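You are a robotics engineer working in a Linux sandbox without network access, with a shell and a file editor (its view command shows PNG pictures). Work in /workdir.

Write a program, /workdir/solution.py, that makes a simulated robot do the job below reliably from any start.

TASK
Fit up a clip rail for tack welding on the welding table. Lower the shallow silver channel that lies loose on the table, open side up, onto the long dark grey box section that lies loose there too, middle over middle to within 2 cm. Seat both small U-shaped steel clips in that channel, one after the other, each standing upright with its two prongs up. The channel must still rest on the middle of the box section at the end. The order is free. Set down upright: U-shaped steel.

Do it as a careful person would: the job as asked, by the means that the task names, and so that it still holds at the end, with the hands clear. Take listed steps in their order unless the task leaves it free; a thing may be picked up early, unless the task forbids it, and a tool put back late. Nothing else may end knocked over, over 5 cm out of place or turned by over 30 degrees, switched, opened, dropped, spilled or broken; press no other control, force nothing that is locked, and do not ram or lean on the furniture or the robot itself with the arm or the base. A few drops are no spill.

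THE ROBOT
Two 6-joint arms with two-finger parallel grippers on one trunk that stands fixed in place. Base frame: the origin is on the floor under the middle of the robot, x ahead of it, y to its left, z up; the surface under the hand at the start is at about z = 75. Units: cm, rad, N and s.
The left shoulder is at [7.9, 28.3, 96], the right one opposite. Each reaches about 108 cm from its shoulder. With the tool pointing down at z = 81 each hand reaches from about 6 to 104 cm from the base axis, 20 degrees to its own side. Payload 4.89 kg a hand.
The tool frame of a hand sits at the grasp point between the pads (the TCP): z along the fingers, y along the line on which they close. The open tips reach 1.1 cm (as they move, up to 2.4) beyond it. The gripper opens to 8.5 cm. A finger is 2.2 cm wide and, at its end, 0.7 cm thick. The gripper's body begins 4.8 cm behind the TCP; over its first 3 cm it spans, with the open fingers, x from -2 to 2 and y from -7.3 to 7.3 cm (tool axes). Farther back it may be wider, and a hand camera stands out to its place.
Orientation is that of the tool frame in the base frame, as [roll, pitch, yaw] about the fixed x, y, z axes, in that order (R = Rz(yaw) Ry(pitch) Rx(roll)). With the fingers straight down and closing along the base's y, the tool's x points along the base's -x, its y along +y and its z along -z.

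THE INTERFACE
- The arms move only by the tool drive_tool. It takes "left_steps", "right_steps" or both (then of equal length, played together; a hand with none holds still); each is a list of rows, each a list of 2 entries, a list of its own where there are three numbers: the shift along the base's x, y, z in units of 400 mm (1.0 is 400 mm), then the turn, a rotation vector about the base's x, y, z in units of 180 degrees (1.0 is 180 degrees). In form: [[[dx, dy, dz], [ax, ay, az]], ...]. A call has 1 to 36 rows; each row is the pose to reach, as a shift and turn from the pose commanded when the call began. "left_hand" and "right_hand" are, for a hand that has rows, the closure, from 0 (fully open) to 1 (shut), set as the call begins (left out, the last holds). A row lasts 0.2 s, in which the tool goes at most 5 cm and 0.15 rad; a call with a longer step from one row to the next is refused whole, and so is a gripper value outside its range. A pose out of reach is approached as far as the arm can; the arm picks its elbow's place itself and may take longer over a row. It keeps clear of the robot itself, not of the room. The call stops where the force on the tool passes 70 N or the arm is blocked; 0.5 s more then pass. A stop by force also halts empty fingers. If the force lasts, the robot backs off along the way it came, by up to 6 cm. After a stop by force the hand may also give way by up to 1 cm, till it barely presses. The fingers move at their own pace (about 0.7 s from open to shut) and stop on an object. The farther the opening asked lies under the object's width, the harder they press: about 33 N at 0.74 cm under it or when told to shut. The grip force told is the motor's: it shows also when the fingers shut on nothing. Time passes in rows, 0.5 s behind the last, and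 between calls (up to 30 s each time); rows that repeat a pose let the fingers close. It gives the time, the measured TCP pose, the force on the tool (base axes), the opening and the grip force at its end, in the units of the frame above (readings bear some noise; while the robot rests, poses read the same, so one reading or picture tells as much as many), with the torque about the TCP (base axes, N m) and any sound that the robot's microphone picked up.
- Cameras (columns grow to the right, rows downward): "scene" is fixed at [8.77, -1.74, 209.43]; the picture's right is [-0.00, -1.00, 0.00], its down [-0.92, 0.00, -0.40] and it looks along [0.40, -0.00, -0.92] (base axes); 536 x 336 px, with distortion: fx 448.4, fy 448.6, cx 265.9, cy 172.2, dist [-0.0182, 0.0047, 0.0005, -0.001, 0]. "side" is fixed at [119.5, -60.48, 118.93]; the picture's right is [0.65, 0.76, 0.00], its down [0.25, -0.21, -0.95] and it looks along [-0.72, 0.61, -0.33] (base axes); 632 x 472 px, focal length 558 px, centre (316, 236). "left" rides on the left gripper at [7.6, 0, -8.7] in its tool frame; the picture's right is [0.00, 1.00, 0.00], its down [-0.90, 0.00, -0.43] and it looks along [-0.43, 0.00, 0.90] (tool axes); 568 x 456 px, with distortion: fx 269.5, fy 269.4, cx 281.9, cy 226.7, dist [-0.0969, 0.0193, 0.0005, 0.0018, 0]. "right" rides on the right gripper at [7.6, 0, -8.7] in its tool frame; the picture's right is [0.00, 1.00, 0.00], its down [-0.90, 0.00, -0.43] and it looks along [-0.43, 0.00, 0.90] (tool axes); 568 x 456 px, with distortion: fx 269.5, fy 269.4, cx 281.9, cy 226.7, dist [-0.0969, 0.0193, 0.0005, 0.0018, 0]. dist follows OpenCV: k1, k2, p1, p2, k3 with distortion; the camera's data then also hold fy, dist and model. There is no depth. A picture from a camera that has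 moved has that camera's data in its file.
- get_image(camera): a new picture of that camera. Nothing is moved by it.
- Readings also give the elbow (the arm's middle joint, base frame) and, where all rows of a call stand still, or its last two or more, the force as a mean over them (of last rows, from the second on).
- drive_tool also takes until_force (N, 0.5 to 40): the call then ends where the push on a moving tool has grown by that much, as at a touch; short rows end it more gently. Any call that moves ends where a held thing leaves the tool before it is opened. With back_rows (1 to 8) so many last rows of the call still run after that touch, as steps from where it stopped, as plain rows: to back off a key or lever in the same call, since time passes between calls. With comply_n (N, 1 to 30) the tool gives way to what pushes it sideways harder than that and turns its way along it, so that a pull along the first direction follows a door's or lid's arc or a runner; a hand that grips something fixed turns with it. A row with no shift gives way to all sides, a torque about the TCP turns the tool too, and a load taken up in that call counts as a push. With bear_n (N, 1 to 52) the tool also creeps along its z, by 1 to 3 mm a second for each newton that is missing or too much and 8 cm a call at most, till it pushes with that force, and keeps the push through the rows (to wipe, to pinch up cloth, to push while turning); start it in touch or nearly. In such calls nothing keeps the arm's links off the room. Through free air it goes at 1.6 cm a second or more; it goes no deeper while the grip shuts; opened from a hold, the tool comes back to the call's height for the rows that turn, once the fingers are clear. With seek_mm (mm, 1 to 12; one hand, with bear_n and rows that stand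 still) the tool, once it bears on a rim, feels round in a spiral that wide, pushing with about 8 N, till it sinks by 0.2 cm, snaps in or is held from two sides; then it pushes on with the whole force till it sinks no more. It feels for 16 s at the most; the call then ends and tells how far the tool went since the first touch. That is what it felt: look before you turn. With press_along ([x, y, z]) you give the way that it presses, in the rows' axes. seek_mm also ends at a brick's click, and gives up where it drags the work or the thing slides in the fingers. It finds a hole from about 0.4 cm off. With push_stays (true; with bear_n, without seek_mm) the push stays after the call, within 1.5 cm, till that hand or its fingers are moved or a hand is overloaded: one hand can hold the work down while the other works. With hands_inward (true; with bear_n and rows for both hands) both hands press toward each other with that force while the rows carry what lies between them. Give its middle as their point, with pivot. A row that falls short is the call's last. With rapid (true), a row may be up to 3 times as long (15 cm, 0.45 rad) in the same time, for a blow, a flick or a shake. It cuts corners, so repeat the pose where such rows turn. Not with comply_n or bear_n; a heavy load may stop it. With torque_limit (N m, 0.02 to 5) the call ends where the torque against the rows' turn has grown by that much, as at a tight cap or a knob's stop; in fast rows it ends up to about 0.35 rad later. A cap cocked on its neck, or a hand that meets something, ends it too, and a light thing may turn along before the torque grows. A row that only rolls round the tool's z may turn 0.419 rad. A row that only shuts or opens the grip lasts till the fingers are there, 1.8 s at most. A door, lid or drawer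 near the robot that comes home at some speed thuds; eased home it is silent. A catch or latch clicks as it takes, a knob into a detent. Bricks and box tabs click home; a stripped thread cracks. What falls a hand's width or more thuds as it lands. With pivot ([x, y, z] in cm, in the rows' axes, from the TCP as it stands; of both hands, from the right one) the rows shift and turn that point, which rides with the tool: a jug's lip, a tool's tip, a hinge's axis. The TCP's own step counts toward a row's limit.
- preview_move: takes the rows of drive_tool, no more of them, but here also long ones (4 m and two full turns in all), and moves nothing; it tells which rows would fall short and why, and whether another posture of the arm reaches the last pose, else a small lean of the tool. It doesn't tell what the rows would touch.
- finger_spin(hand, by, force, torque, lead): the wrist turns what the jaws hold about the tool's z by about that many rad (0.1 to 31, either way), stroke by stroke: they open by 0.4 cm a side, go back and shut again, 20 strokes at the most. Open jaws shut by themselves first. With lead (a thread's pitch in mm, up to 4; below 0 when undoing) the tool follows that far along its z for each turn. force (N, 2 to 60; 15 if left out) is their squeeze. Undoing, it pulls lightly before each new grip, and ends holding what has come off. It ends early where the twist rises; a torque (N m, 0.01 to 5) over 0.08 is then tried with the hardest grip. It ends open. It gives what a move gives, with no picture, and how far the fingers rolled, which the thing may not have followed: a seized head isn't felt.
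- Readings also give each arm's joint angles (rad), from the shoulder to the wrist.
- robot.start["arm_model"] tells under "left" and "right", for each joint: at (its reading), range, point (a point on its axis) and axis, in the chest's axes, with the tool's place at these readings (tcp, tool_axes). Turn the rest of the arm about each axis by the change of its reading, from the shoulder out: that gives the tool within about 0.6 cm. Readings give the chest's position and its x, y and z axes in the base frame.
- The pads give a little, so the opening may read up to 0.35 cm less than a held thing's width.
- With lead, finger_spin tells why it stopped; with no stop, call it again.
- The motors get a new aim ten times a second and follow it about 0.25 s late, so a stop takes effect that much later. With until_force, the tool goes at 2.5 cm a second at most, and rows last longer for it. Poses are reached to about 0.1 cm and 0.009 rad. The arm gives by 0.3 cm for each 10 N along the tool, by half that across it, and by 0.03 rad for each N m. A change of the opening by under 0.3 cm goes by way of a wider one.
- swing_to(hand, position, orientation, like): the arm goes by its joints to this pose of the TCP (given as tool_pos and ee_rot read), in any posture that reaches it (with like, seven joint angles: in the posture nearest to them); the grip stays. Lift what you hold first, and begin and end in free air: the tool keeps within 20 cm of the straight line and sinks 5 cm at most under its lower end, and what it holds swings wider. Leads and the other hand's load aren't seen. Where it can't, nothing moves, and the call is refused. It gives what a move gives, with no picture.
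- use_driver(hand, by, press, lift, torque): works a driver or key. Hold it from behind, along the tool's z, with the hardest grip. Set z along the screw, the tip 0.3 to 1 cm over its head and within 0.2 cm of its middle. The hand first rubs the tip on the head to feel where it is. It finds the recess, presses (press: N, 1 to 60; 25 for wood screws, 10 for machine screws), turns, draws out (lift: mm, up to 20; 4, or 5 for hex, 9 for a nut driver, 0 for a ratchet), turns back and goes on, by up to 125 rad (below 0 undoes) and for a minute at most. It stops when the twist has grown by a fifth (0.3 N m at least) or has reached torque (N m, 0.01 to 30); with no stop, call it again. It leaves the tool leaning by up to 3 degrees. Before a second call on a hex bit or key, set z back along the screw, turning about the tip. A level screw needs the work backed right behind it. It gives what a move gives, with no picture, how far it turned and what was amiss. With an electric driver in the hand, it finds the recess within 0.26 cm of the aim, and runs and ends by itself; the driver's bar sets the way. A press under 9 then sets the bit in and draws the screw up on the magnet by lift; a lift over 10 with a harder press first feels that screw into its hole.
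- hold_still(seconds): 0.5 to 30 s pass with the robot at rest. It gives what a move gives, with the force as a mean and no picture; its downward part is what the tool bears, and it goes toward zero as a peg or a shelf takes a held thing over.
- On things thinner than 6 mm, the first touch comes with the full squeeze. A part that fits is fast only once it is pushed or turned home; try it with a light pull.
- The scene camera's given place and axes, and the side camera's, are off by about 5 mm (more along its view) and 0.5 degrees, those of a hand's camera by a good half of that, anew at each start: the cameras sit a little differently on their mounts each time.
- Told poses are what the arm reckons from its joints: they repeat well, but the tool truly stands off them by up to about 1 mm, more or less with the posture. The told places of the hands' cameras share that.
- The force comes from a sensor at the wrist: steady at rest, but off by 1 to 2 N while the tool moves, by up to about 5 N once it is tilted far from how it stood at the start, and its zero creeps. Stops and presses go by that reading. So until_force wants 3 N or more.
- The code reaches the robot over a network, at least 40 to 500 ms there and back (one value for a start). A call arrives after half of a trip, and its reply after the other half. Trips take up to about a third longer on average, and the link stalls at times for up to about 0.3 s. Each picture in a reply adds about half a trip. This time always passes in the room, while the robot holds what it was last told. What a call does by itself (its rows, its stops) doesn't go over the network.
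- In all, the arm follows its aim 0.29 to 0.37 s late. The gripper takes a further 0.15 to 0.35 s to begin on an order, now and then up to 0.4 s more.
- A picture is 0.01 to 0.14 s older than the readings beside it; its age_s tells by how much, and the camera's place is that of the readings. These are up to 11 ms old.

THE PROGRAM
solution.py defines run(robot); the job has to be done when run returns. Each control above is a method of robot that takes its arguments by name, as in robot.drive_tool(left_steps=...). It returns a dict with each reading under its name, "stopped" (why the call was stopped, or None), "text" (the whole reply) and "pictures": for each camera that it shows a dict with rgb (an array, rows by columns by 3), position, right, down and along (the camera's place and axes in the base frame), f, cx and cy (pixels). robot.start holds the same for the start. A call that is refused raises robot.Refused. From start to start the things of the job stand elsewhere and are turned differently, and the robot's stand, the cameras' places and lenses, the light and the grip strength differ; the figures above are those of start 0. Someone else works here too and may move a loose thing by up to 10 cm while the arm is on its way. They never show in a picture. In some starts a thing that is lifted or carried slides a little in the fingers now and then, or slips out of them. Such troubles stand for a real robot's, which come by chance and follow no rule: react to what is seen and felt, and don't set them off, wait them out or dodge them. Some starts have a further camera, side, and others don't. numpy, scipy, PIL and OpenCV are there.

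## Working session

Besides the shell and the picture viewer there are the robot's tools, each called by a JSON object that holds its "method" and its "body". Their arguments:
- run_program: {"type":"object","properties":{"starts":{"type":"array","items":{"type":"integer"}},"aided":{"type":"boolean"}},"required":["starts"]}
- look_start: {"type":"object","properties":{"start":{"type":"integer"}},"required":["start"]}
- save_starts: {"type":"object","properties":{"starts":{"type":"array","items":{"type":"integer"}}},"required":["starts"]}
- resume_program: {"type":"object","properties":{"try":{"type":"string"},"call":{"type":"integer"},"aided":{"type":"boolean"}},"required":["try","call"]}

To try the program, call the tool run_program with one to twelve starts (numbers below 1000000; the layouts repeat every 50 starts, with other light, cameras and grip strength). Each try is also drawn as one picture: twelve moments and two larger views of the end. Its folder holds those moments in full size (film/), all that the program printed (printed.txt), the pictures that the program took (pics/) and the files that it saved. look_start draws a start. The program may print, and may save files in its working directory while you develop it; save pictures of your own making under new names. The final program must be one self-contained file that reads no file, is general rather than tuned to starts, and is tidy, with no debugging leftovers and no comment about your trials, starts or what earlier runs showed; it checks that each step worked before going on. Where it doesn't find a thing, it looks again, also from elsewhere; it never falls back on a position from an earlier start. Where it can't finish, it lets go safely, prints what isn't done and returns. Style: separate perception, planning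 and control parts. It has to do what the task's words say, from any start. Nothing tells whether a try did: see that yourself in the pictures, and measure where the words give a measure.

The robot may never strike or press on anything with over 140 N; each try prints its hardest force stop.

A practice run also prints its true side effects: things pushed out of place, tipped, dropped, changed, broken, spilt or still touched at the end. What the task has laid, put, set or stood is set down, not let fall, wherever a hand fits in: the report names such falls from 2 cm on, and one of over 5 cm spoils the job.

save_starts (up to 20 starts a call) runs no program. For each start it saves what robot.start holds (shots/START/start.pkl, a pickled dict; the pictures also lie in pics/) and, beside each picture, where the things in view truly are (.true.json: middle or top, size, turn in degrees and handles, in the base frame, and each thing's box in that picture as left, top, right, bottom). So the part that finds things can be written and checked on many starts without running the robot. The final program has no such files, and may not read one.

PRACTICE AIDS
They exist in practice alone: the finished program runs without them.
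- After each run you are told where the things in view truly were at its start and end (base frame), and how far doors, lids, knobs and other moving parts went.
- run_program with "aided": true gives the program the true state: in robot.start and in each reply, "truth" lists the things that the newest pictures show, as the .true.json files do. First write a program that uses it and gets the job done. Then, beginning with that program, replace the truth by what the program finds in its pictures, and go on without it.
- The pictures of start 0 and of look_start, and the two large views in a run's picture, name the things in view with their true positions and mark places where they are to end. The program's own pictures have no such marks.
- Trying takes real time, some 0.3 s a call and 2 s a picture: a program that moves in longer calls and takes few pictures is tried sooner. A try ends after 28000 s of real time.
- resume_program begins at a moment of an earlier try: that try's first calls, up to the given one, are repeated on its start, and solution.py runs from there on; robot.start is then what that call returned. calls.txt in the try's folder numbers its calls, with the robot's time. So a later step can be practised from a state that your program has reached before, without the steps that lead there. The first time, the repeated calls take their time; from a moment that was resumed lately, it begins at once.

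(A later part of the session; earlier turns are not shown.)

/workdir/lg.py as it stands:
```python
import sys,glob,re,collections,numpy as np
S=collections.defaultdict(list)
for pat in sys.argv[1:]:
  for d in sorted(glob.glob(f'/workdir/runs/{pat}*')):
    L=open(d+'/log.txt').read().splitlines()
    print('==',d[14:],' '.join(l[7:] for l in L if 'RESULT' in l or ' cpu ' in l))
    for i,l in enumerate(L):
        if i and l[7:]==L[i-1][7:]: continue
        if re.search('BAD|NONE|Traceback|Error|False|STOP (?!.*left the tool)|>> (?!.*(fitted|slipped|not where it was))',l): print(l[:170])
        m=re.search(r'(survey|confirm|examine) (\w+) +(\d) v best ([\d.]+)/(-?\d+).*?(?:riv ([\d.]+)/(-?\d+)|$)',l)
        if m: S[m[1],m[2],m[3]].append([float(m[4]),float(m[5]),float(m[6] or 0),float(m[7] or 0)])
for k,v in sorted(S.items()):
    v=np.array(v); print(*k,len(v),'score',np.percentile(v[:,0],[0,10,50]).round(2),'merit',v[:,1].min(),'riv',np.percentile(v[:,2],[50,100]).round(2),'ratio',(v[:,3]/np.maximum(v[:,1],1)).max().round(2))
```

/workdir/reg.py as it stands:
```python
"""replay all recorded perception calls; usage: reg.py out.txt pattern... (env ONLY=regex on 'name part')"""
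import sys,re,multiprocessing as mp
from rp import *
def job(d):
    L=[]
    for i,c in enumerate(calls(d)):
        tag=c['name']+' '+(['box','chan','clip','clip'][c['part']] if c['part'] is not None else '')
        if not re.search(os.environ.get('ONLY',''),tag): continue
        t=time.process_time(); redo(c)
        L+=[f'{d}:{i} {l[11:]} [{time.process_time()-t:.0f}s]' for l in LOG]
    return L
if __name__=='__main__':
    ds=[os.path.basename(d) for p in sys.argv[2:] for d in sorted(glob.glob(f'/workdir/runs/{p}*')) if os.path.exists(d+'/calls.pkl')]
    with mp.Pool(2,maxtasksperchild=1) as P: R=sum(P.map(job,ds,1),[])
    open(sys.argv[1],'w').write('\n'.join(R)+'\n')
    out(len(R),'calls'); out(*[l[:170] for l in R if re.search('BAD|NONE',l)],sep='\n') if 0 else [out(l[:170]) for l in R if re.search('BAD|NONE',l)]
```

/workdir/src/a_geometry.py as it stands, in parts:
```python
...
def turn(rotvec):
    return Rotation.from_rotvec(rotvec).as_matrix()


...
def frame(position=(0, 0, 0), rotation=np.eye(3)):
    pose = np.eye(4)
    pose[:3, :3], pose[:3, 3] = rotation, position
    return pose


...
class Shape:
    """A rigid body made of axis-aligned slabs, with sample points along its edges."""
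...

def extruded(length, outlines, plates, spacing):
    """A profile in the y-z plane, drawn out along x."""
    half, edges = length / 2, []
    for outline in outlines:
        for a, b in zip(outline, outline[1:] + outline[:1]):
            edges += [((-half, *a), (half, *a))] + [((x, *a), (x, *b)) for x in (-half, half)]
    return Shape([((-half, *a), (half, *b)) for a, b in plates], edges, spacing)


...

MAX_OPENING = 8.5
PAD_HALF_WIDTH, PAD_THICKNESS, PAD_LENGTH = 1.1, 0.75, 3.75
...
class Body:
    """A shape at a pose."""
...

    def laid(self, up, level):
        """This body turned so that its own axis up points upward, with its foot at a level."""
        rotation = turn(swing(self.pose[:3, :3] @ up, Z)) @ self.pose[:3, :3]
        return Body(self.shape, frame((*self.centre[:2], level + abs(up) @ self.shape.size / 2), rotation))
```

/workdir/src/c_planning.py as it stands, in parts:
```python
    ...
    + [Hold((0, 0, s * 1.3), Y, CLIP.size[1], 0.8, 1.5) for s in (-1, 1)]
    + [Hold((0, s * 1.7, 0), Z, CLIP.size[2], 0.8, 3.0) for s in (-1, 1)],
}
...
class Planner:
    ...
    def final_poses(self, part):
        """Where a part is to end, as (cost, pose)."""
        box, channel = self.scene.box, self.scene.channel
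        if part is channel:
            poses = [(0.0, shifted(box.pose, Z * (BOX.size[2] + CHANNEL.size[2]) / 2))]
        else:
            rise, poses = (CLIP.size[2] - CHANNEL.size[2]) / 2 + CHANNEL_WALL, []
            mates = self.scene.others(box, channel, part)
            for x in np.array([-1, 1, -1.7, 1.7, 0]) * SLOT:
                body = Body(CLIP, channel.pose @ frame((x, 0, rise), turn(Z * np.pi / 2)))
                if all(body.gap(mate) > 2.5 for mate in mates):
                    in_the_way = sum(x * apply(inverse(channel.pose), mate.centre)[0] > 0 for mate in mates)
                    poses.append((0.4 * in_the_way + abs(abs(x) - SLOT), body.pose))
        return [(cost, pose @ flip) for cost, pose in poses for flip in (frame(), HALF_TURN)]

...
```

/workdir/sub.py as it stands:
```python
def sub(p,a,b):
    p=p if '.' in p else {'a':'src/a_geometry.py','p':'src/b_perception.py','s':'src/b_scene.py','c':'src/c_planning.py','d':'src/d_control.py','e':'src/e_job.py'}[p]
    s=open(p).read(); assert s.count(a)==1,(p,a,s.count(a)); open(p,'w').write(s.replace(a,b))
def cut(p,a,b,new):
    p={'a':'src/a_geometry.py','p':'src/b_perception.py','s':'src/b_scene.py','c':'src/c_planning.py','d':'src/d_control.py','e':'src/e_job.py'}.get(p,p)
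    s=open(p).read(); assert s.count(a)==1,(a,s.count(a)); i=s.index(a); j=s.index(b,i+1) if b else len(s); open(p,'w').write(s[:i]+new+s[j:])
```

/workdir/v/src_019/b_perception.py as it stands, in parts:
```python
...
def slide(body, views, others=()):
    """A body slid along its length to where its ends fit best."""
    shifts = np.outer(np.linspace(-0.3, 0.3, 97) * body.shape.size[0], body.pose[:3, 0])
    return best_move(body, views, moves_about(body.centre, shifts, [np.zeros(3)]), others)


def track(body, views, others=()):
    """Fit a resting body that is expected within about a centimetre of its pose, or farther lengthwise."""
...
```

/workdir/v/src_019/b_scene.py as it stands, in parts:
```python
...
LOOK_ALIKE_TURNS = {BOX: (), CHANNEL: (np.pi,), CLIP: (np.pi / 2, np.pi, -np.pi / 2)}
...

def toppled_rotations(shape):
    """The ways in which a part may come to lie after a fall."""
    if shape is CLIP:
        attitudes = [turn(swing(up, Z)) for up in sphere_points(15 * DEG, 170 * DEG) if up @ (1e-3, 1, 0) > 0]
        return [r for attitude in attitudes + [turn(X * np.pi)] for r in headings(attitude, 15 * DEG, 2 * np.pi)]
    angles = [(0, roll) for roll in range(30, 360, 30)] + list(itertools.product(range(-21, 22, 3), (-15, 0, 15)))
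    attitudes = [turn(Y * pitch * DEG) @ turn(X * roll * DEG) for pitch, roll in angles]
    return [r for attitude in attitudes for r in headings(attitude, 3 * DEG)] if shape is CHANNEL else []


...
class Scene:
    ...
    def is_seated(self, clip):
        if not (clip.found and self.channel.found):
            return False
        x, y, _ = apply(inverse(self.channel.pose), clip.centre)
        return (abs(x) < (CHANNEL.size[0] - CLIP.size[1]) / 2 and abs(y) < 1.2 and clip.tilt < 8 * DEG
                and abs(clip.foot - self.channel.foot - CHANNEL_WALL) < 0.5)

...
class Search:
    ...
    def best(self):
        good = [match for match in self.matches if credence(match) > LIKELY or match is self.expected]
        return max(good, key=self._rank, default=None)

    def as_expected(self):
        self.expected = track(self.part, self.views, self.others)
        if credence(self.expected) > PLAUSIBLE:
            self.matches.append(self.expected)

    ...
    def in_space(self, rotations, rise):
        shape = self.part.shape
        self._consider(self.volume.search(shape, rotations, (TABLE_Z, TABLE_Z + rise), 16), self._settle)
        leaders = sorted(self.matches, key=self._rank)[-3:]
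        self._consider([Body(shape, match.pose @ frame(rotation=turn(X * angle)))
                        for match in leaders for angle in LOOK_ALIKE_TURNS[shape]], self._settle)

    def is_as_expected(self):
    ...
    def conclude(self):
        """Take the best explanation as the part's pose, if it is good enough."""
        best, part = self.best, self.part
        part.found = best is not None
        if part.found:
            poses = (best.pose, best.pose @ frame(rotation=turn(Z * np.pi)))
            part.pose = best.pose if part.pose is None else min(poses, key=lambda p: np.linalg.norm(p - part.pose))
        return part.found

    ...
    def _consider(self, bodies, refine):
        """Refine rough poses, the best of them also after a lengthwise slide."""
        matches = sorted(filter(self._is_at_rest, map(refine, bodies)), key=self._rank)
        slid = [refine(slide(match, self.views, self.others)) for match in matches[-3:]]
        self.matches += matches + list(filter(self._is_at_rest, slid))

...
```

```bash
cd /workdir && export OMP_NUM_THREADS=1 && grep -n "CLIP_WALL" src/*.py; python3 - <<'E'
from sub import *
cut('a',"def extruded(","MAX_OPENING = 8.5",'''def extruded(length, outline, plates, spacing):
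    """A profile in the y-z plane, drawn out along x."""
    half, edges = length / 2, []
    for a, b in zip(outline, outline[1:] + outline[:1]):
        edges += [((-half, *a), (half, *a))] + [((x, *a), (x, *b)) for x in (-half, half)]
    return Shape([((-half, *a), (half, *b)) for a, b in plates], edges, spacing)


def u_section(length, width, heights, wall, spacing):
    """A floor with two walls of the given heights."""
    y, z = width / 2, -max(heights) / 2
    a, b, floor = z + heights[0], z + heights[1], z + FLOOR_THICKNESS
    outline = [(y, z), (y, a), (y - wall, a), (y - wall, floor), (wall - y, floor), (wall - y, b), (-y, b), (-y, z)]
    plates = [((-y, z), (y, floor)), ((y - wall, z), (y, a)), ((-y, z), (wall - y, b))]
    return extruded(length, outline, plates, spacing)


def square_section(length, width, spacing):
    y = width / 2
    return extruded(length, [(y, -y), (y, y), (-y, y), (-y, -y)], [((-y, -y), (y, y))], spacing)


CHANNEL_WALL = FLOOR_THICKNESS = 0.3
BOX = square_section(30.0, 4.0, spacing=0.5)
CHANNEL = u_section(24.0, 4.0, (1.6, 1.6), CHANNEL_WALL, spacing=0.5)
CLIP = u_section(1.8, 4.4, (4.2, 3.55), wall=0.2, spacing=0.42)

''')
sub('a','''    def laid(self, up, level):''','''    def turned(self, rotvec):
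        """This body turned about its own axes."""
        return Body(self.shape, self.pose @ frame(rotation=turn(rotvec)))

    def laid(self, up, level):''')
sub('s',"self.channel.foot - CHANNEL_WALL)","self.channel.foot - FLOOR_THICKNESS)")
sub('c',"/ 2 + CHANNEL_WALL, []","/ 2 + FLOOR_THICKNESS, []")
sub('c',"Z, CLIP.size[2], 0.8, 3.0)","Z, CLIP.size[2] - 0.3, 0.8, 3.0)")
sub('s',"""        self._consider([Body(shape, match.pose @ frame(rotation=turn(X * angle)))
                        for match in leaders for angle in LOOK_ALIKE_TURNS[shape]], self._settle)
""","""        self._consider([match.turned(X * angle) for match in leaders for angle in LOOK_ALIKE_TURNS[shape]], self._settle)
""")
sub('s',"""        self.expected = track(self.part, self.views, self.others)
""","""        self.expected = max((track(body, self.views, self.others) for body in both_ways_round(self.part)),
                            key=lambda match: match.merit)
""")
sub('s',"            poses = (best.pose, best.pose @ frame(rotation=turn(Z * np.pi)))\n","            poses = (best.pose, best.turned(Z * np.pi).pose)\n")
sub('s','''"""Refine rough poses, the best of them also after a lengthwise slide."""''','''"""Refine rough poses, the best of them also the other way round and after a lengthwise slide."""''')
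sub('s',"        slid = [refine(slide(match, self.views, self.others)) for match in matches[-3:]]\n",
"        slid = [refine(slide(body, self.views, self.others)) for match in matches[-3:] for body in both_ways_round(match)]\n")
sub('s','''def toppled_rotations(shape):''','''def both_ways_round(body):
    """A body and, for a clip with its unequal prongs, its half turn."""
    return [body, body.turned(Z * np.pi)] if body.shape is CLIP else [body]


def toppled_rotations(shape):''')
E
sed -i 's/^    poses = \[(0.0, shifted/XX/' src/c_planning.py; ./mk.sh dev && cat st.py && (ONLY='clip|survey' timeout 570 python3 reg.py v/reg20.txt 014_start2[1-4] 019_start[56] 020_start3[34] | cut -c1-150; python3 st.py v/reg20.txt)
```

```text
src/a_geometry.py:137:CHANNEL_WALL, CLIP_WALL = 0.3, 0.2
src/a_geometry.py:140:CLIP = u_section(1.8, 4.4, 4.2, CLIP_WALL, 0.42)
1616 solution.py
import sys,re,collections,numpy as np
S=collections.defaultdict(list); N=collections.defaultdict(list)
for f in sys.argv[1:]:
  for l in open(f):
    m=re.search(r'(survey|confirm|examine) (\w+) +(\d) v best ([\d.]+)/(-?\d+) c([\d.]+)',l)
    if m and 'BAD' not in l: S[m[1],m[2],min(int(m[3]),4)].append(float(m[6]))
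    e=re.search(r'\(exp \S+ c([\d.]+)',l)
    if m and e and 'BAD' not in l: N[m[1],m[2],min(int(m[3]),4)].append(float(e[1]))
for k,v in sorted(S.items()): print(*k,len(v),np.sort(v)[:6],np.percentile(v,[10,50]).round(2),'| wrong exp',np.sort(N[k])[-8:])
149 calls
019_start53:19 confirm clip 1 v best 0.40/95 c0.39 exp riv 0.19/14 err [-0.66  0.04  0.39] yaw -1 tilt 113/113 BAD [0s]
019_start53:20 confirm clip 1 v best 0.29/91 c0.40 exp riv 0.08/-74 err [-0.99  0.24  0.12] yaw 2 tilt 113/113 BAD [0s]
020_start34:14 confirm clip 1 v best 0.39/99 c0.38 (exp 0.20/24 c0.33) riv 0.39/97 err [11.12  4.74 -0.3 ] yaw -56 tilt 180/172 BAD [0s]
confirm clip 1 72 [0.26 0.27 0.31 0.32 0.32 0.39] [0.4  0.47] | wrong exp [0.3]
examine clip 3 37 [0.29 0.33 0.34 0.35 0.35 0.36] [0.35 0.42] | wrong exp [0.03 0.03 0.03 0.06 0.07 0.08 0.11 0.14]
examine clip 4 5 [0.32 0.42 0.43 0.43 0.5 ] [0.36 0.43] | wrong exp [0.03]
survey box 4 8 [0.27 0.4  0.5  0.52 0.53 0.57] [0.36 0.52] | wrong exp []
survey chan 4 8 [0.47 0.51 0.55 0.55 0.57 0.58] [0.5  0.56] | wrong exp []
survey clip 4 16 [0.34 0.35 0.36 0.38 0.4  0.41] [0.36 0.43] | wrong exp []
```

{"method": "run_program", "body": {"starts": [35,50,54,56,58,59,61,62,63,64,65,70], "aided": true}}

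```text
start 35: the program ran to its end; ended at 180 s after 91 calls; force stops 0; side effects: none; picture: runs/021_start35/film.png
truly, at the start (base frame, cm): 240 mm steel channel middle [87.5, 7.6, 75.8], turned -90.0 degrees; 300 mm box section offcut middle [72.6, -14.2, 77.0], turned 55.0 degrees; u-shaped spacer middle [71.7, 21.0, 77.1], turned -100.0 degrees; u-shaped spacer middle [43.3, -38.5, 77.1], turned 138.0 degrees; locking pliers middle [87.0, 30.7, 75.8], turned 167.0 degrees; locking pliers lever middle [89.0, 30.9, 75.8], turned to 0.0 degrees (shut 0.0, open 30.0); tube handle middle [73.3, -43.6, 76.4], turned -148.0 degrees
truly, at the end (base frame, cm): 240 mm steel channel middle [72.6, -14.1, 79.8], turned -125.0 degrees; 300 mm box section offcut middle [72.6, -14.2, 77.0], turned 55.0 degrees; u-shaped spacer middle [75.1, -10.5, 81.4], turned -35.0 degrees; u-shaped spacer middle [69.9, -17.7, 81.4], turned 145.0 degrees; tube handle middle [73.3, -43.6, 76.4], turned -148.0 degrees; locking pliers middle [87.0, 30.7, 75.8], turned 167.0 degrees; locking pliers lever middle [89.0, 30.9, 75.8], turned to 0.0 degrees (shut 0.0, open 30.0)
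truly, parts that move: locking pliers lever turns from 0 (shut) to 30 (open) degrees: 0 at the start, 0 to 0 on the way, 0 at the end; locking pliers lever turns from 0 (shut) to 30 (open) degrees: 0 at the start, 0 to 0 on the way, 0 at the end; locking pliers lever turns from 0 (shut) to 30 (open) degrees: 0 at the start, 0 to 0 on the way, 0 at the end; locking pliers lever turns from 0 (shut) to 30 (open) degrees: 0 at the start, 0 to 0 on the way, 0 at the end; locking pliers lever turns from 0 (shut) to 30 (open) degrees: 0 at the start, 0 to 0 on the way, 0 at the end
Looking again: the channel is not where it was.
The clip rail is fitted up.

start 50: the program ran to its end; ended at 252 s after 127 calls; force stops 0; side effects: none; picture: runs/021_start50/film.png
truly, at the start (base frame, cm): 240 mm steel channel middle [84.3, 14.7, 75.8], turned -90.0 degrees; 300 mm box section offcut middle [69.9, 22.9, 77.0], turned -109.0 degrees; u-shaped spacer middle [53.1, 23.9, 77.1], turned 0.0 degrees; u-shaped spacer middle [54.1, -31.6, 77.1], turned 143.0 degrees; locking pliers middle [92.0, 35.7, 75.8], turned 167.0 degrees; locking pliers lever middle [94.0, 35.9, 75.8], turned to 0.0 degrees (shut 0.0, open 30.0); tube handle middle [78.3, -38.6, 76.4], turned -148.0 degrees
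truly, at the end (base frame, cm): 240 mm steel channel middle [69.9, 22.7, 79.8], turned -109.0 degrees; 300 mm box section offcut middle [69.9, 22.9, 77.0], turned -109.0 degrees; u-shaped spacer middle [71.4, 27.0, 81.4], turned -19.0 degrees; u-shaped spacer middle [68.4, 18.4, 81.4], turned 161.0 degrees; locking pliers middle [92.0, 35.7, 75.8], turned 167.0 degrees; locking pliers lever middle [94.0, 35.9, 75.8], turned to 0.0 degrees (shut 0.0, open 30.0); tube handle middle [78.3, -38.6, 76.4], turned -148.0 degrees
truly, parts that move: locking pliers lever turns from 0 (shut) to 30 (open) degrees: 0 at the start, 0 to 0 on the way, 0 at the end; locking pliers lever turns from 0 (shut) to 30 (open) degrees: 0 at the start, 0 to 0 on the way, 0 at the end; locking pliers lever turns from 0 (shut) to 30 (open) degrees: 0 at the start, 0 to 0 on the way, 0 at the end; locking pliers lever turns from 0 (shut) to 30 (open) degrees: 0 at the start, 0 to 0 on the way, 0 at the end
Looking again: the channel slipped out of the fingers.
The clip rail is fitted up.

start 54: the program ran to its end; ended at 172 s after 77 calls; force stops 0; side effects: none; picture: runs/021_start54/film.png
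truly, at the start (base frame, cm): 240 mm steel channel middle [96.7, 9.4, 75.8], turned -90.0 degrees; 300 mm box section offcut middle [74.9, 0.1, 77.0], turned -90.0 degrees; u-shaped spacer middle [61.5, 4.5, 77.1], turned -24.0 degrees; u-shaped spacer middle [57.4, 6.0, 77.1], turned 3.0 degrees; tube handle middle [78.3, -43.6, 76.4], turned -148.0 degrees; locking pliers middle [92.0, 30.7, 75.8], turned 167.0 degrees; locking pliers lever middle [94.0, 30.9, 75.8], turned to 0.0 degrees (shut 0.0, open 30.0)
truly, at the end (base frame, cm): 240 mm steel channel middle [74.8, -0.4, 79.8], turned -91.0 degrees; 300 mm box section offcut middle [74.9, 0.1, 77.0], turned -90.0 degrees; u-shaped spacer middle [74.6, -4.8, 81.4], turned -1.0 degrees; u-shaped spacer middle [74.8, 4.1, 81.4], turned -1.0 degrees; locking pliers middle [92.0, 30.7, 75.8], turned 167.0 degrees; locking pliers lever middle [94.0, 30.9, 75.8], turned to 0.0 degrees (shut 0.0, open 30.0); tube handle middle [78.3, -43.6, 76.4], turned -148.0 degrees
truly, parts that move: locking pliers lever turns from 0 (shut) to 30 (open) degrees: 0 at the start, 0 to 0 on the way, 0 at the end; locking pliers lever turns from 0 (shut) to 30 (open) degrees: 0 at the start, 0 to 0 on the way, 0 at the end; locking pliers lever turns from 0 (shut) to 30 (open) degrees: 0 at the start, 0 to 0 on the way, 0 at the end; locking pliers lever turns from 0 (shut) to 30 (open) degrees: 0 at the start, 0 to 0 on the way, 0 at the end; locking pliers lever turns from 0 (shut) to 30 (open) degrees: 0 at the start, 0 to 0 on the way, 0 at the end
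The clip rail is fitted up.

start 56: the program ran to its end; ended at 147 s after 78 calls; force stops 0; side effects: none; picture: runs/021_start56/film.png
truly, at the start (base frame, cm): 240 mm steel channel middle [89.7, 5.5, 75.8], turned -90.0 degrees; 300 mm box section offcut middle [76.9, -4.5, 77.0], turned -65.0 degrees; u-shaped spacer middle [52.9, 14.8, 77.1], turned 165.0 degrees; u-shaped spacer middle [61.8, -29.4, 77.1], turned -72.0 degrees; locking pliers middle [97.0, 30.7, 75.8], turned 167.0 degrees; locking pliers lever middle [99.0, 30.9, 75.8], turned to 0.0 degrees (shut 0.0, open 30.0); tube handle middle [83.3, -43.6, 76.4], turned -148.0 degrees; tube tote handle middle [87.6, 68.1, 80.9], turned to 0.0 degrees (shut 0.0, open 95.0)
truly, at the end (base frame, cm): 240 mm steel channel middle [76.6, -4.2, 79.8], turned -66.0 degrees; 300 mm box section offcut middle [76.9, -4.5, 77.0], turned -65.0 degrees; u-shaped spacer middle [74.8, -0.1, 81.4], turned -156.0 degrees; u-shaped spacer middle [78.2, -8.1, 81.4], turned 25.0 degrees; locking pliers middle [97.0, 30.7, 75.8], turned 167.0 degrees; locking pliers lever middle [99.0, 30.9, 75.8], turned to 0.0 degrees (shut 0.0, open 30.0); tube handle middle [83.3, -43.6, 76.4], turned -148.0 degrees
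truly, parts that move: locking pliers lever turns from 0 (shut) to 30 (open) degrees: 0 at the start, 0 to 0 on the way, 0 at the end; tube tote handle turns from 0 (shut) to 95 (open) degrees: 0 at the start, 0 to 0 on the way, 0 at the end; locking pliers lever turns from 0 (shut) to 30 (open) degrees: 0 at the start, 0 to 0 on the way, 0 at the end; locking pliers lever turns from 0 (shut) to 30 (open) degrees: 0 at the start, 0 to 0 on the way, 0 at the end; locking pliers lever turns from 0 (shut) to 30 (open) degrees: 0 at the start, 0 to 0 on the way, 0 at the end
The clip rail is fitted up.

start 58: the program ran to its end; ended at 177 s after 80 calls; force stops 0; side effects: none; picture: runs/021_start58/film.png
truly, at the start (base frame, cm): 240 mm steel channel middle [83.1, -19.8, 75.8], turned -90.0 degrees; 300 mm box section offcut middle [48.7, -7.2, 77.0], turned -57.0 degrees; u-shaped spacer middle [48.9, 19.6, 77.1], turned 123.0 degrees; u-shaped spacer middle [50.9, -44.1, 77.1], turned 113.0 degrees; tube handle middle [78.3, -48.6, 76.4], turned -148.0 degrees
truly, at the end (base frame, cm): 240 mm steel channel middle [48.6, -6.7, 79.8], turned -57.0 degrees; 300 mm box section offcut middle [48.7, -7.2, 77.0], turned -57.0 degrees; u-shaped spacer middle [46.0, -2.9, 81.4], turned -148.0 degrees; u-shaped spacer middle [50.9, -10.5, 81.4], turned -146.0 degrees; locking pliers middle [92.0, 25.7, 75.8], turned 167.0 degrees; locking pliers lever middle [94.0, 25.9, 75.8], turned to 0.0 degrees (shut 0.0, open 30.0); tube tote handle middle [82.6, 63.1, 80.9], turned to 0.0 degrees (shut 0.0, open 95.0)
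truly, parts that move: locking pliers lever turns from 0 (shut) to 30 (open) degrees: 0 at the start, 0 to 0 on the way, 0 at the end; tube tote handle turns from 0 (shut) to 95 (open) degrees: 0 at the start, 0 to 0 on the way, 0 at the end
The clip rail is fitted up.

start 59: the program ran to its end; ended at 162 s after 80 calls; force stops 0; side effects: none; picture: runs/021_start59/film.png
truly, at the start (base frame, cm): 240 mm steel channel middle [96.1, -4.6, 75.8], turned -90.0 degrees; 300 mm box section offcut middle [48.2, -8.8, 77.0], turned 105.0 degrees; u-shaped spacer middle [59.1, 7.3, 77.1], turned 174.0 degrees; u-shaped spacer middle [72.3, -23.3, 77.1], turned 70.0 degrees; tube handle middle [78.4, -43.5, 76.4], turned -148.0 degrees; locking pliers middle [91.9, 30.7, 75.8], turned 167.0 degrees
truly, at the end (base frame, cm): 240 mm steel channel middle [48.1, -8.8, 79.8], turned -75.0 degrees; 300 mm box section offcut middle [48.2, -8.8, 77.0], turned 105.0 degrees; u-shaped spacer middle [47.0, -4.5, 81.4], turned -165.0 degrees; u-shaped spacer middle [49.2, -13.2, 81.4], turned 15.0 degrees; locking pliers middle [91.9, 30.7, 75.8], turned 167.0 degrees; locking pliers lever middle [94.0, 31.0, 75.8], turned to 0.0 degrees (shut 0.0, open 30.0)
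truly, parts that move: locking pliers lever turns from 0 (shut) to 30 (open) degrees: 0 at the start, 0 to 0 on the way, 0 at the end; locking pliers lever turns from 0 (shut) to 30 (open) degrees: 0 at the start, 0 to 0 on the way, 0 at the end; locking pliers lever turns from 0 (shut) to 30 (open) degrees: 0 at the start, 0 to 0 on the way, 0 at the end; locking pliers lever turns from 0 (shut) to 30 (open) degrees: 0 at the start, 0 to 0 on the way, 0 at the end
The clip rail is fitted up.

start 61: the program ran to its end; ended at 215 s after 94 calls; force stops 0; side effects: none; picture: runs/021_start61/film.png
truly, at the start (base frame, cm): 240 mm steel channel middle [91.3, -2.8, 75.8], turned -90.0 degrees; 300 mm box section offcut middle [55.1, -3.4, 77.0], turned 3.0 degrees; u-shaped spacer middle [61.7, 14.8, 77.1], turned -3.0 degrees; u-shaped spacer middle [58.9, -21.1, 77.1], turned 158.0 degrees; tube handle middle [78.3, -48.6, 76.4], turned -148.0 degrees
truly, at the end (base frame, cm): 240 mm steel channel middle [54.9, -3.6, 79.8], turned 3.0 degrees; 300 mm box section offcut middle [55.1, -3.4, 77.0], turned 3.0 degrees; u-shaped spacer middle [59.4, -3.4, 81.4], turned -87.0 degrees; u-shaped spacer middle [50.5, -3.9, 81.4], turned -87.0 degrees; locking pliers middle [92.0, 25.7, 75.8], turned 167.0 degrees; locking pliers lever middle [94.0, 25.9, 75.8], turned to 0.0 degrees (shut 0.0, open 30.0)
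truly, parts that move: locking pliers lever turns from 0 (shut) to 30 (open) degrees: 0 at the start, 0 to 0 on the way, 0 at the end; locking pliers lever turns from 0 (shut) to 30 (open) degrees: 0 at the start, 0 to 0 on the way, 0 at the end; locking pliers lever turns from 0 (shut) to 30 (open) degrees: 0 at the start, 0 to 0 on the way, 0 at the end; locking pliers lever turns from 0 (shut) to 30 (open) degrees: 0 at the start, 0 to 0 on the way, 0 at the end
Looking again: the clip slipped out of the fingers.
The clip rail is fitted up.

start 62: the program ran to its end; ended at 159 s after 79 calls; force stops 0; side effects: none; picture: runs/021_start62/film.png
truly, at the start (base frame, cm): 240 mm steel channel middle [94.9, 4.6, 75.8], turned -90.0 degrees; 300 mm box section offcut middle [82.1, -6.8, 77.0], turned 105.0 degrees; u-shaped spacer middle [56.8, -4.4, 77.1], turned -3.0 degrees; u-shaped spacer middle [52.7, 3.9, 77.1], turned 102.0 degrees; tube handle middle [83.3, -48.6, 76.4], turned -148.0 degrees
truly, at the end (base frame, cm): 240 mm steel channel middle [82.0, -7.1, 79.8], turned -75.0 degrees; 300 mm box section offcut middle [82.1, -6.8, 77.0], turned 105.0 degrees; u-shaped spacer middle [83.2, -11.4, 81.4], turned 15.0 degrees; u-shaped spacer middle [80.5, -2.8, 81.4], turned 15.0 degrees; locking pliers middle [97.0, 25.7, 75.8], turned 167.0 degrees; locking pliers lever middle [99.0, 25.9, 75.8], turned to 0.0 degrees (shut 0.0, open 30.0)
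truly, parts that move: locking pliers lever turns from 0 (shut) to 30 (open) degrees: 0 at the start, 0 to 0 on the way, 0 at the end; locking pliers lever turns from 0 (shut) to 30 (open) degrees: 0 at the start, 0 to 0 on the way, 0 at the end; locking pliers lever turns from 0 (shut) to 30 (open) degrees: 0 at the start, 0 to 0 on the way, 0 at the end; locking pliers lever turns from 0 (shut) to 30 (open) degrees: 0 at the start, 0 to 0 on the way, 0 at the end; locking pliers lever turns from 0 (shut) to 30 (open) degrees: 0 at the start, 0 to 0 on the way, 0 at the end
The clip rail is fitted up.

start 63: the program ran to its end; ended at 254 s after 127 calls; force stops 0; side effects: none; picture: runs/021_start63/film.png
truly, at the start (base frame, cm): 240 mm steel channel middle [86.7, -9.9, 75.8], turned -90.0 degrees; 300 mm box section offcut middle [64.0, -10.5, 77.0], turned 51.0 degrees; u-shaped spacer middle [67.9, 20.6, 77.1], turned -145.0 degrees; u-shaped spacer middle [57.7, -26.1, 77.1], turned -82.0 degrees; tube handle middle [83.3, -43.6, 76.4], turned -148.0 degrees
truly, at the end (base frame, cm): 240 mm steel channel middle [64.0, -10.7, 79.8], turned -128.0 degrees; 300 mm box section offcut middle [64.0, -10.5, 77.0], turned 51.0 degrees; u-shaped spacer middle [66.6, -7.3, 81.4], turned 142.0 degrees; u-shaped spacer middle [61.1, -14.1, 81.4], turned -38.0 degrees
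truly, parts that move: locking pliers lever turns from 0 (shut) to 30 (open) degrees: 0 at the start, 0 to 0 on the way, 0 at the end; locking pliers lever turns from 0 (shut) to 30 (open) degrees: 0 at the start, 0 to 0 on the way, 0 at the end; locking pliers lever turns from 0 (shut) to 30 (open) degrees: 0 at the start, 0 to 0 on the way, 0 at the end; locking pliers lever turns from 0 (shut) to 30 (open) degrees: 0 at the start, 0 to 0 on the way, 0 at the end
Looking again: the channel is not where it was.
Looking again: the channel slipped out of the fingers.
Looking again: the channel slipped out of the fingers.
The clip rail is fitted up.

start 64: the program ran to its end; ended at 287 s after 140 calls; force stops 0; side effects: none; picture: runs/021_start64/film.png
truly, at the start (base frame, cm): 240 mm steel channel middle [97.7, 10.2, 75.8], turned -90.0 degrees; 300 mm box section offcut middle [70.4, -6.8, 77.0], turned -114.0 degrees; u-shaped spacer middle [75.9, 20.0, 77.1], turned -162.0 degrees; u-shaped spacer middle [60.8, -28.3, 77.1], turned 38.0 degrees; tube handle middle [83.3, -38.6, 76.4], turned -148.0 degrees; locking pliers middle [97.0, 35.7, 75.8], turned 167.0 degrees; locking pliers lever middle [99.0, 35.9, 75.8], turned to 0.0 degrees (shut 0.0, open 30.0)
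truly, at the end (base frame, cm): 240 mm steel channel middle [70.4, -6.8, 79.8], turned -115.0 degrees; 300 mm box section offcut middle [70.4, -6.8, 77.0], turned -114.0 degrees; u-shaped spacer middle [72.1, -2.7, 81.4], turned -25.0 degrees; u-shaped spacer middle [68.3, -10.9, 81.4], turned -25.0 degrees; tube handle middle [83.3, -38.6, 76.4], turned -148.0 degrees
truly, parts that move: locking pliers lever turns from 0 (shut) to 30 (open) degrees: 0 at the start, 0 to 0 on the way, 0 at the end; locking pliers lever turns from 0 (shut) to 30 (open) degrees: 0 at the start, 0 to 0 on the way, 0 at the end; locking pliers lever turns from 0 (shut) to 30 (open) degrees: 0 at the start, 0 to 0 on the way, 0 at the end; locking pliers lever turns from 0 (shut) to 30 (open) degrees: 0 at the start, 0 to 0 on the way, 0 at the end
Looking again: the clip slipped out of the fingers.
The clip rail is fitted up.

start 65: the program did not end by itself; ended at 8 s after 9 calls; force stops 0; side effects: none; picture: runs/021_start65/film.png
truly, at the start (base frame, cm): 240 mm steel channel middle [94.7, -2.0, 75.8], turned -90.0 degrees; 300 mm box section offcut middle [65.5, -0.2, 77.0], turned -163.0 degrees; u-shaped spacer middle [64.3, 12.0, 77.1], turned 25.0 degrees; u-shaped spacer middle [51.0, -15.7, 77.1], turned -22.0 degrees; tube handle middle [83.3, -48.6, 76.4], turned -148.0 degrees
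truly, at the end (base frame, cm): 240 mm steel channel middle [94.7, -2.0, 75.8], turned -90.0 degrees; 300 mm box section offcut middle [65.5, -0.2, 77.0], turned -163.0 degrees; u-shaped spacer middle [64.3, 12.0, 77.1], turned 25.0 degrees; u-shaped spacer middle [51.0, -15.7, 77.1], turned -22.0 degrees; locking pliers middle [97.0, 25.7, 75.8], turned 167.0 degrees; locking pliers lever middle [99.0, 25.9, 75.8], turned to 0.0 degrees (shut 0.0, open 30.0); tube handle middle [83.3, -48.6, 76.4], turned -148.0 degrees
truly, parts that move: locking pliers lever turns from 0 (shut) to 30 (open) degrees: 0 at the start, 0 to 0 on the way, 0 at the end

start 70: the program ran to its end; ended at 186 s after 94 calls; force stops 0; side effects: none; picture: runs/021_start70/film.png
truly, at the start (base frame, cm): 240 mm steel channel middle [97.7, 3.7, 75.8], turned -90.0 degrees; 300 mm box section offcut middle [58.3, -17.0, 77.0], turned -179.0 degrees; u-shaped spacer middle [53.6, 40.9, 77.1], turned 83.0 degrees; u-shaped spacer middle [75.5, -7.6, 77.1], turned -109.0 degrees; locking pliers middle [92.0, 35.7, 75.8], turned 167.0 degrees; locking pliers lever middle [94.0, 35.9, 75.8], turned to 0.0 degrees (shut 0.0, open 30.0); tube handle middle [78.3, -38.6, 76.4], turned -148.0 degrees
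truly, at the end (base frame, cm): 240 mm steel channel middle [57.9, -17.1, 79.8], turned -179.0 degrees; 300 mm box section offcut middle [58.3, -17.0, 77.0], turned -179.0 degrees; u-shaped spacer middle [53.4, -17.1, 81.4], turned 92.0 degrees; u-shaped spacer middle [62.4, -17.1, 81.4], turned -89.0 degrees; tube handle middle [78.3, -38.6, 76.4], turned -148.0 degrees
truly, parts that move: locking pliers lever turns from 0 (shut) to 30 (open) degrees: 0 at the start, 0 to 0 on the way, 0 at the end; locking pliers lever turns from 0 (shut) to 30 (open) degrees: 0 at the start, 0 to 0 on the way, 0 at the end; locking pliers lever turns from 0 (shut) to 30 (open) degrees: 0 at the start, 0 to 0 on the way, 0 at the end; locking pliers lever turns from 0 (shut) to 30 (open) degrees: 0 at the start, 0 to 0 on the way, 0 at the end; tube tote handle turns from 0 (shut) to 95 (open) degrees: 0 at the start, 0 to 0 on the way, 0 at the end
The clip rail is fitted up.
```

```bash
cd /workdir && export OMP_NUM_THREADS=1 && python3 lg.py 021 | grep -v score; grep -c slipped runs/021*/log.txt | tr '\n' ' '; python3 st.py runs/021*/log.txt
```

```text
== 021_start35 RESULT OK [0.1 0.1 2.8] [-4.4 -0.   1.6] 0 [ 4.5 -0.1  1.6] 0 cpu 33 rss 483
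== 021_start50 RESULT OK [0.2 0.1 2.8] [-4.6  0.   1.6] 0 [ 4.6 -0.   1.6] 0 cpu 46 rss 474
 128.8   set_down False dz 2.43 err [0.03 0.04 2.33] yaw 0 tilt 0/3 BAD
== 021_start54 RESULT OK [ 0.5 -0.1  2.8] [ 4.4 -0.1  1.6] 0 [-4.5 -0.1  1.6] 0 cpu 37 rss 483
== 021_start56 RESULT OK [-0.4 -0.1  2.8] [-4.5  0.   1.6] 0 [ 4.2 -0.1  1.6] 0 cpu 31 rss 460
== 021_start58 RESULT OK [-0.5  0.2  2.8] [-4.6 -0.1  1.6] 0 [ 4.4 -0.1  1.6] 0 cpu 31 rss 482
== 021_start59 RESULT OK [0.  0.1 2.8] [-4.4  0.1  1.6] 0 [ 4.5 -0.1  1.6] 0 cpu 30 rss 460
== 021_start61 RESULT OK [-0.2 -0.2  2.8] [ 4.5 -0.   1.6] 0 [-4.4 -0.1  1.6] 0 cpu 42 rss 446
== 021_start62 RESULT OK [-0.3  0.2  2.8] [4.5 0.  1.6] 0 [-4.5 -0.3  1.6] 0 cpu 32 rss 483
== 021_start63 RESULT OK [-0.2 -0.1  2.8] [-4.3 -0.   1.6] 0 [ 4.5 -0.2  1.6] 0 cpu 55 rss 456
  29.1   2 confirm chan 1 v best 0.40/522 c0.53 (exp 0.01/-306 c0.02) riv 0.40/517 err [1.17 0.11 0.  ] yaw -0 tilt 0/0 BAD
== 021_start64 RESULT OK [0.  0.  2.8] [-4.4 -0.2  1.6] 0 [ 4.6 -0.2  1.6] 0 cpu 62 rss 483
runs/021_start35/log.txt:0 runs/021_start50/log.txt:1 runs/021_start54/log.txt:0 runs/021_start56/log.txt:0 runs/021_start58/log.txt:0 runs/021_start59/log.txt:0 runs/021_start61/log.txt:1 runs/021_start62/log.txt:0 runs/021_start63/log.txt:2 runs/021_start64/log.txt:1 runs/021_start70/log.txt:0 confirm box 2 11 [0.3  0.32 0.33 0.34 0.39 0.4 ] [0.32 0.4 ] | wrong exp []
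confirm chan 1 35 [0.45 0.48 0.48 0.51 0.51 0.52] [0.51 0.58] | wrong exp [0.31]
confirm chan 2 23 [0.46 0.48 0.49 0.49 0.5  0.51] [0.49 0.54] | wrong exp []
confirm clip 1 52 [0.36 0.4  0.41 0.41 0.42 0.43] [0.43 0.47] | wrong exp []
examine box 3 36 [0.29 0.31 0.32 0.32 0.33 0.33] [0.32 0.42] | wrong exp []
examine chan 3 43 [0.49 0.5  0.5  0.51 0.51 0.51] [0.51 0.53] | wrong exp [0.11 0.23 0.26]
examine clip 3 39 [0.34 0.36 0.37 0.37 0.37 0.37] [0.37 0.41] | wrong exp [0.02 0.04]
survey box 4 11 [0.4  0.41 0.41 0.42 0.44 0.44] [0.41 0.44] | wrong exp []
survey chan 4 11 [0.5  0.5  0.5  0.5  0.53 0.54] [0.5  0.54] | wrong exp []
survey clip 4 22 [0.28 0.3  0.31 0.34 0.35 0.36] [0.31 0.4 ] | wrong exp []
Traceback (most recent call last):
  File "/workdir/lg.py", line 5, in <module>
    L=open(d+'/log.txt').read().splitlines()
      ~~~~^^^^^^^^^^^^^^
FileNotFoundError: [Errno 2] No such file or directory: '/workdir/runs/021_start65/log.txt'
```

```bash
cd /workdir/runs/021_start65 && ls -la . pics; cat printed.txt; cat calls.txt | cut -c1-200; ls -la --time-style=full-iso ../021_start{63,64,65,70}/film.png; dmesg 2>/dev/null | tail -5; free -m; cat /sys/fs/cgroup/memory.events /sys/fs/cgroup/memory.max /sys/fs/cgroup/memory.peak 2>/dev/null
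```

```text
.:
total 1068
drwxr-xr-x  4 agent agent   4096 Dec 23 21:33 .
drwxr-xr-x 87 agent agent   4096 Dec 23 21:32 ..
-rw-r--r--  1 agent agent    165 Jan  1  1970 calls.txt
drwxr-xr-x  2 agent agent   4096 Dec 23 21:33 film
-rw-r--r--  1 agent agent 991174 Jan  1  1970 film.png
drwxr-xr-x  2 agent agent   4096 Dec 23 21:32 pics
-rw-r--r--  1 agent agent      0 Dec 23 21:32 printed.txt
-rw-r--r--  1 agent agent  78381 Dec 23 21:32 solution.py

pics:
total 3592
drwxr-xr-x 2 agent agent   4096 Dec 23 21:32 .
drwxr-xr-x 4 agent agent   4096 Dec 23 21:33 ..
-rw-r--r-- 1 agent agent    268 Jan  1  1970 000_left.json
-rw-r--r-- 1 agent agent 362047 Jan  1  1970 000_left.png
-rw-r--r-- 1 agent agent    271 Jan  1  1970 000_right.json
-rw-r--r-- 1 agent agent 368742 Jan  1  1970 000_right.png
-rw-r--r-- 1 agent agent    273 Jan  1  1970 000_scene.json
-rw-r--r-- 1 agent agent 279955 Jan  1  1970 000_scene.png
-rw-r--r-- 1 agent agent    195 Jan  1  1970 000_side.json
-rw-r--r-- 1 agent agent 409277 Jan  1  1970 000_side.png
-rw-r--r-- 1 agent agent    270 Jan  1  1970 002_left.json
-rw-r--r-- 1 agent agent 362140 Jan  1  1970 002_left.png
-rw-r--r-- 1 agent agent    270 Jan  1  1970 003_right.json
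-rw-r--r-- 1 agent agent 361514 Jan  1  1970 003_right.png
-rw-r--r-- 1 agent agent    268 Jan  1  1970 005_left.json
-rw-r--r-- 1 agent agent 363120 Jan  1  1970 005_left.png
-rw-r--r-- 1 agent agent    272 Jan  1  1970 006_right.json
-rw-r--r-- 1 agent agent 364130 Jan  1  1970 006_right.png
-rw-r--r-- 1 agent agent    265 Jan  1  1970 009_left.json
-rw-r--r-- 1 agent agent 366603 Jan  1  1970 009_left.png
-rw-r--r-- 1 agent agent    270 Jan  1  1970 010_right.json
-rw-r--r-- 1 agent agent 371638 Jan  1  1970 010_right.png
1 1.7 s drive_tool
2 2.0 s get_image
3 2.4 s get_image
4 4.6 s drive_tool
5 4.8 s get_image
6 5.2 s get_image
7 7.5 s drive_tool
8 7.7 s get_image
9 8.1 s get_image
-rw-r--r-- 1 agent agent 1407741 1970-01-01 00:00:00.000000000 +0000 ../021_start63/film.png
-rw-r--r-- 1 agent agent 1342370 1970-01-01 00:00:00.000000000 +0000 ../021_start64/film.png
-rw-r--r-- 1 agent agent  991174 1970-01-01 00:00:00.000000000 +0000 ../021_start65/film.png
-rw-r--r-- 1 agent agent 1484938 1970-01-01 00:00:00.000000000 +0000 ../021_start70/film.png
               total        used        free      shared  buff/cache   available
Mem:            3984         365        3348          13         495        3619
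Swap:              0           0           0
```

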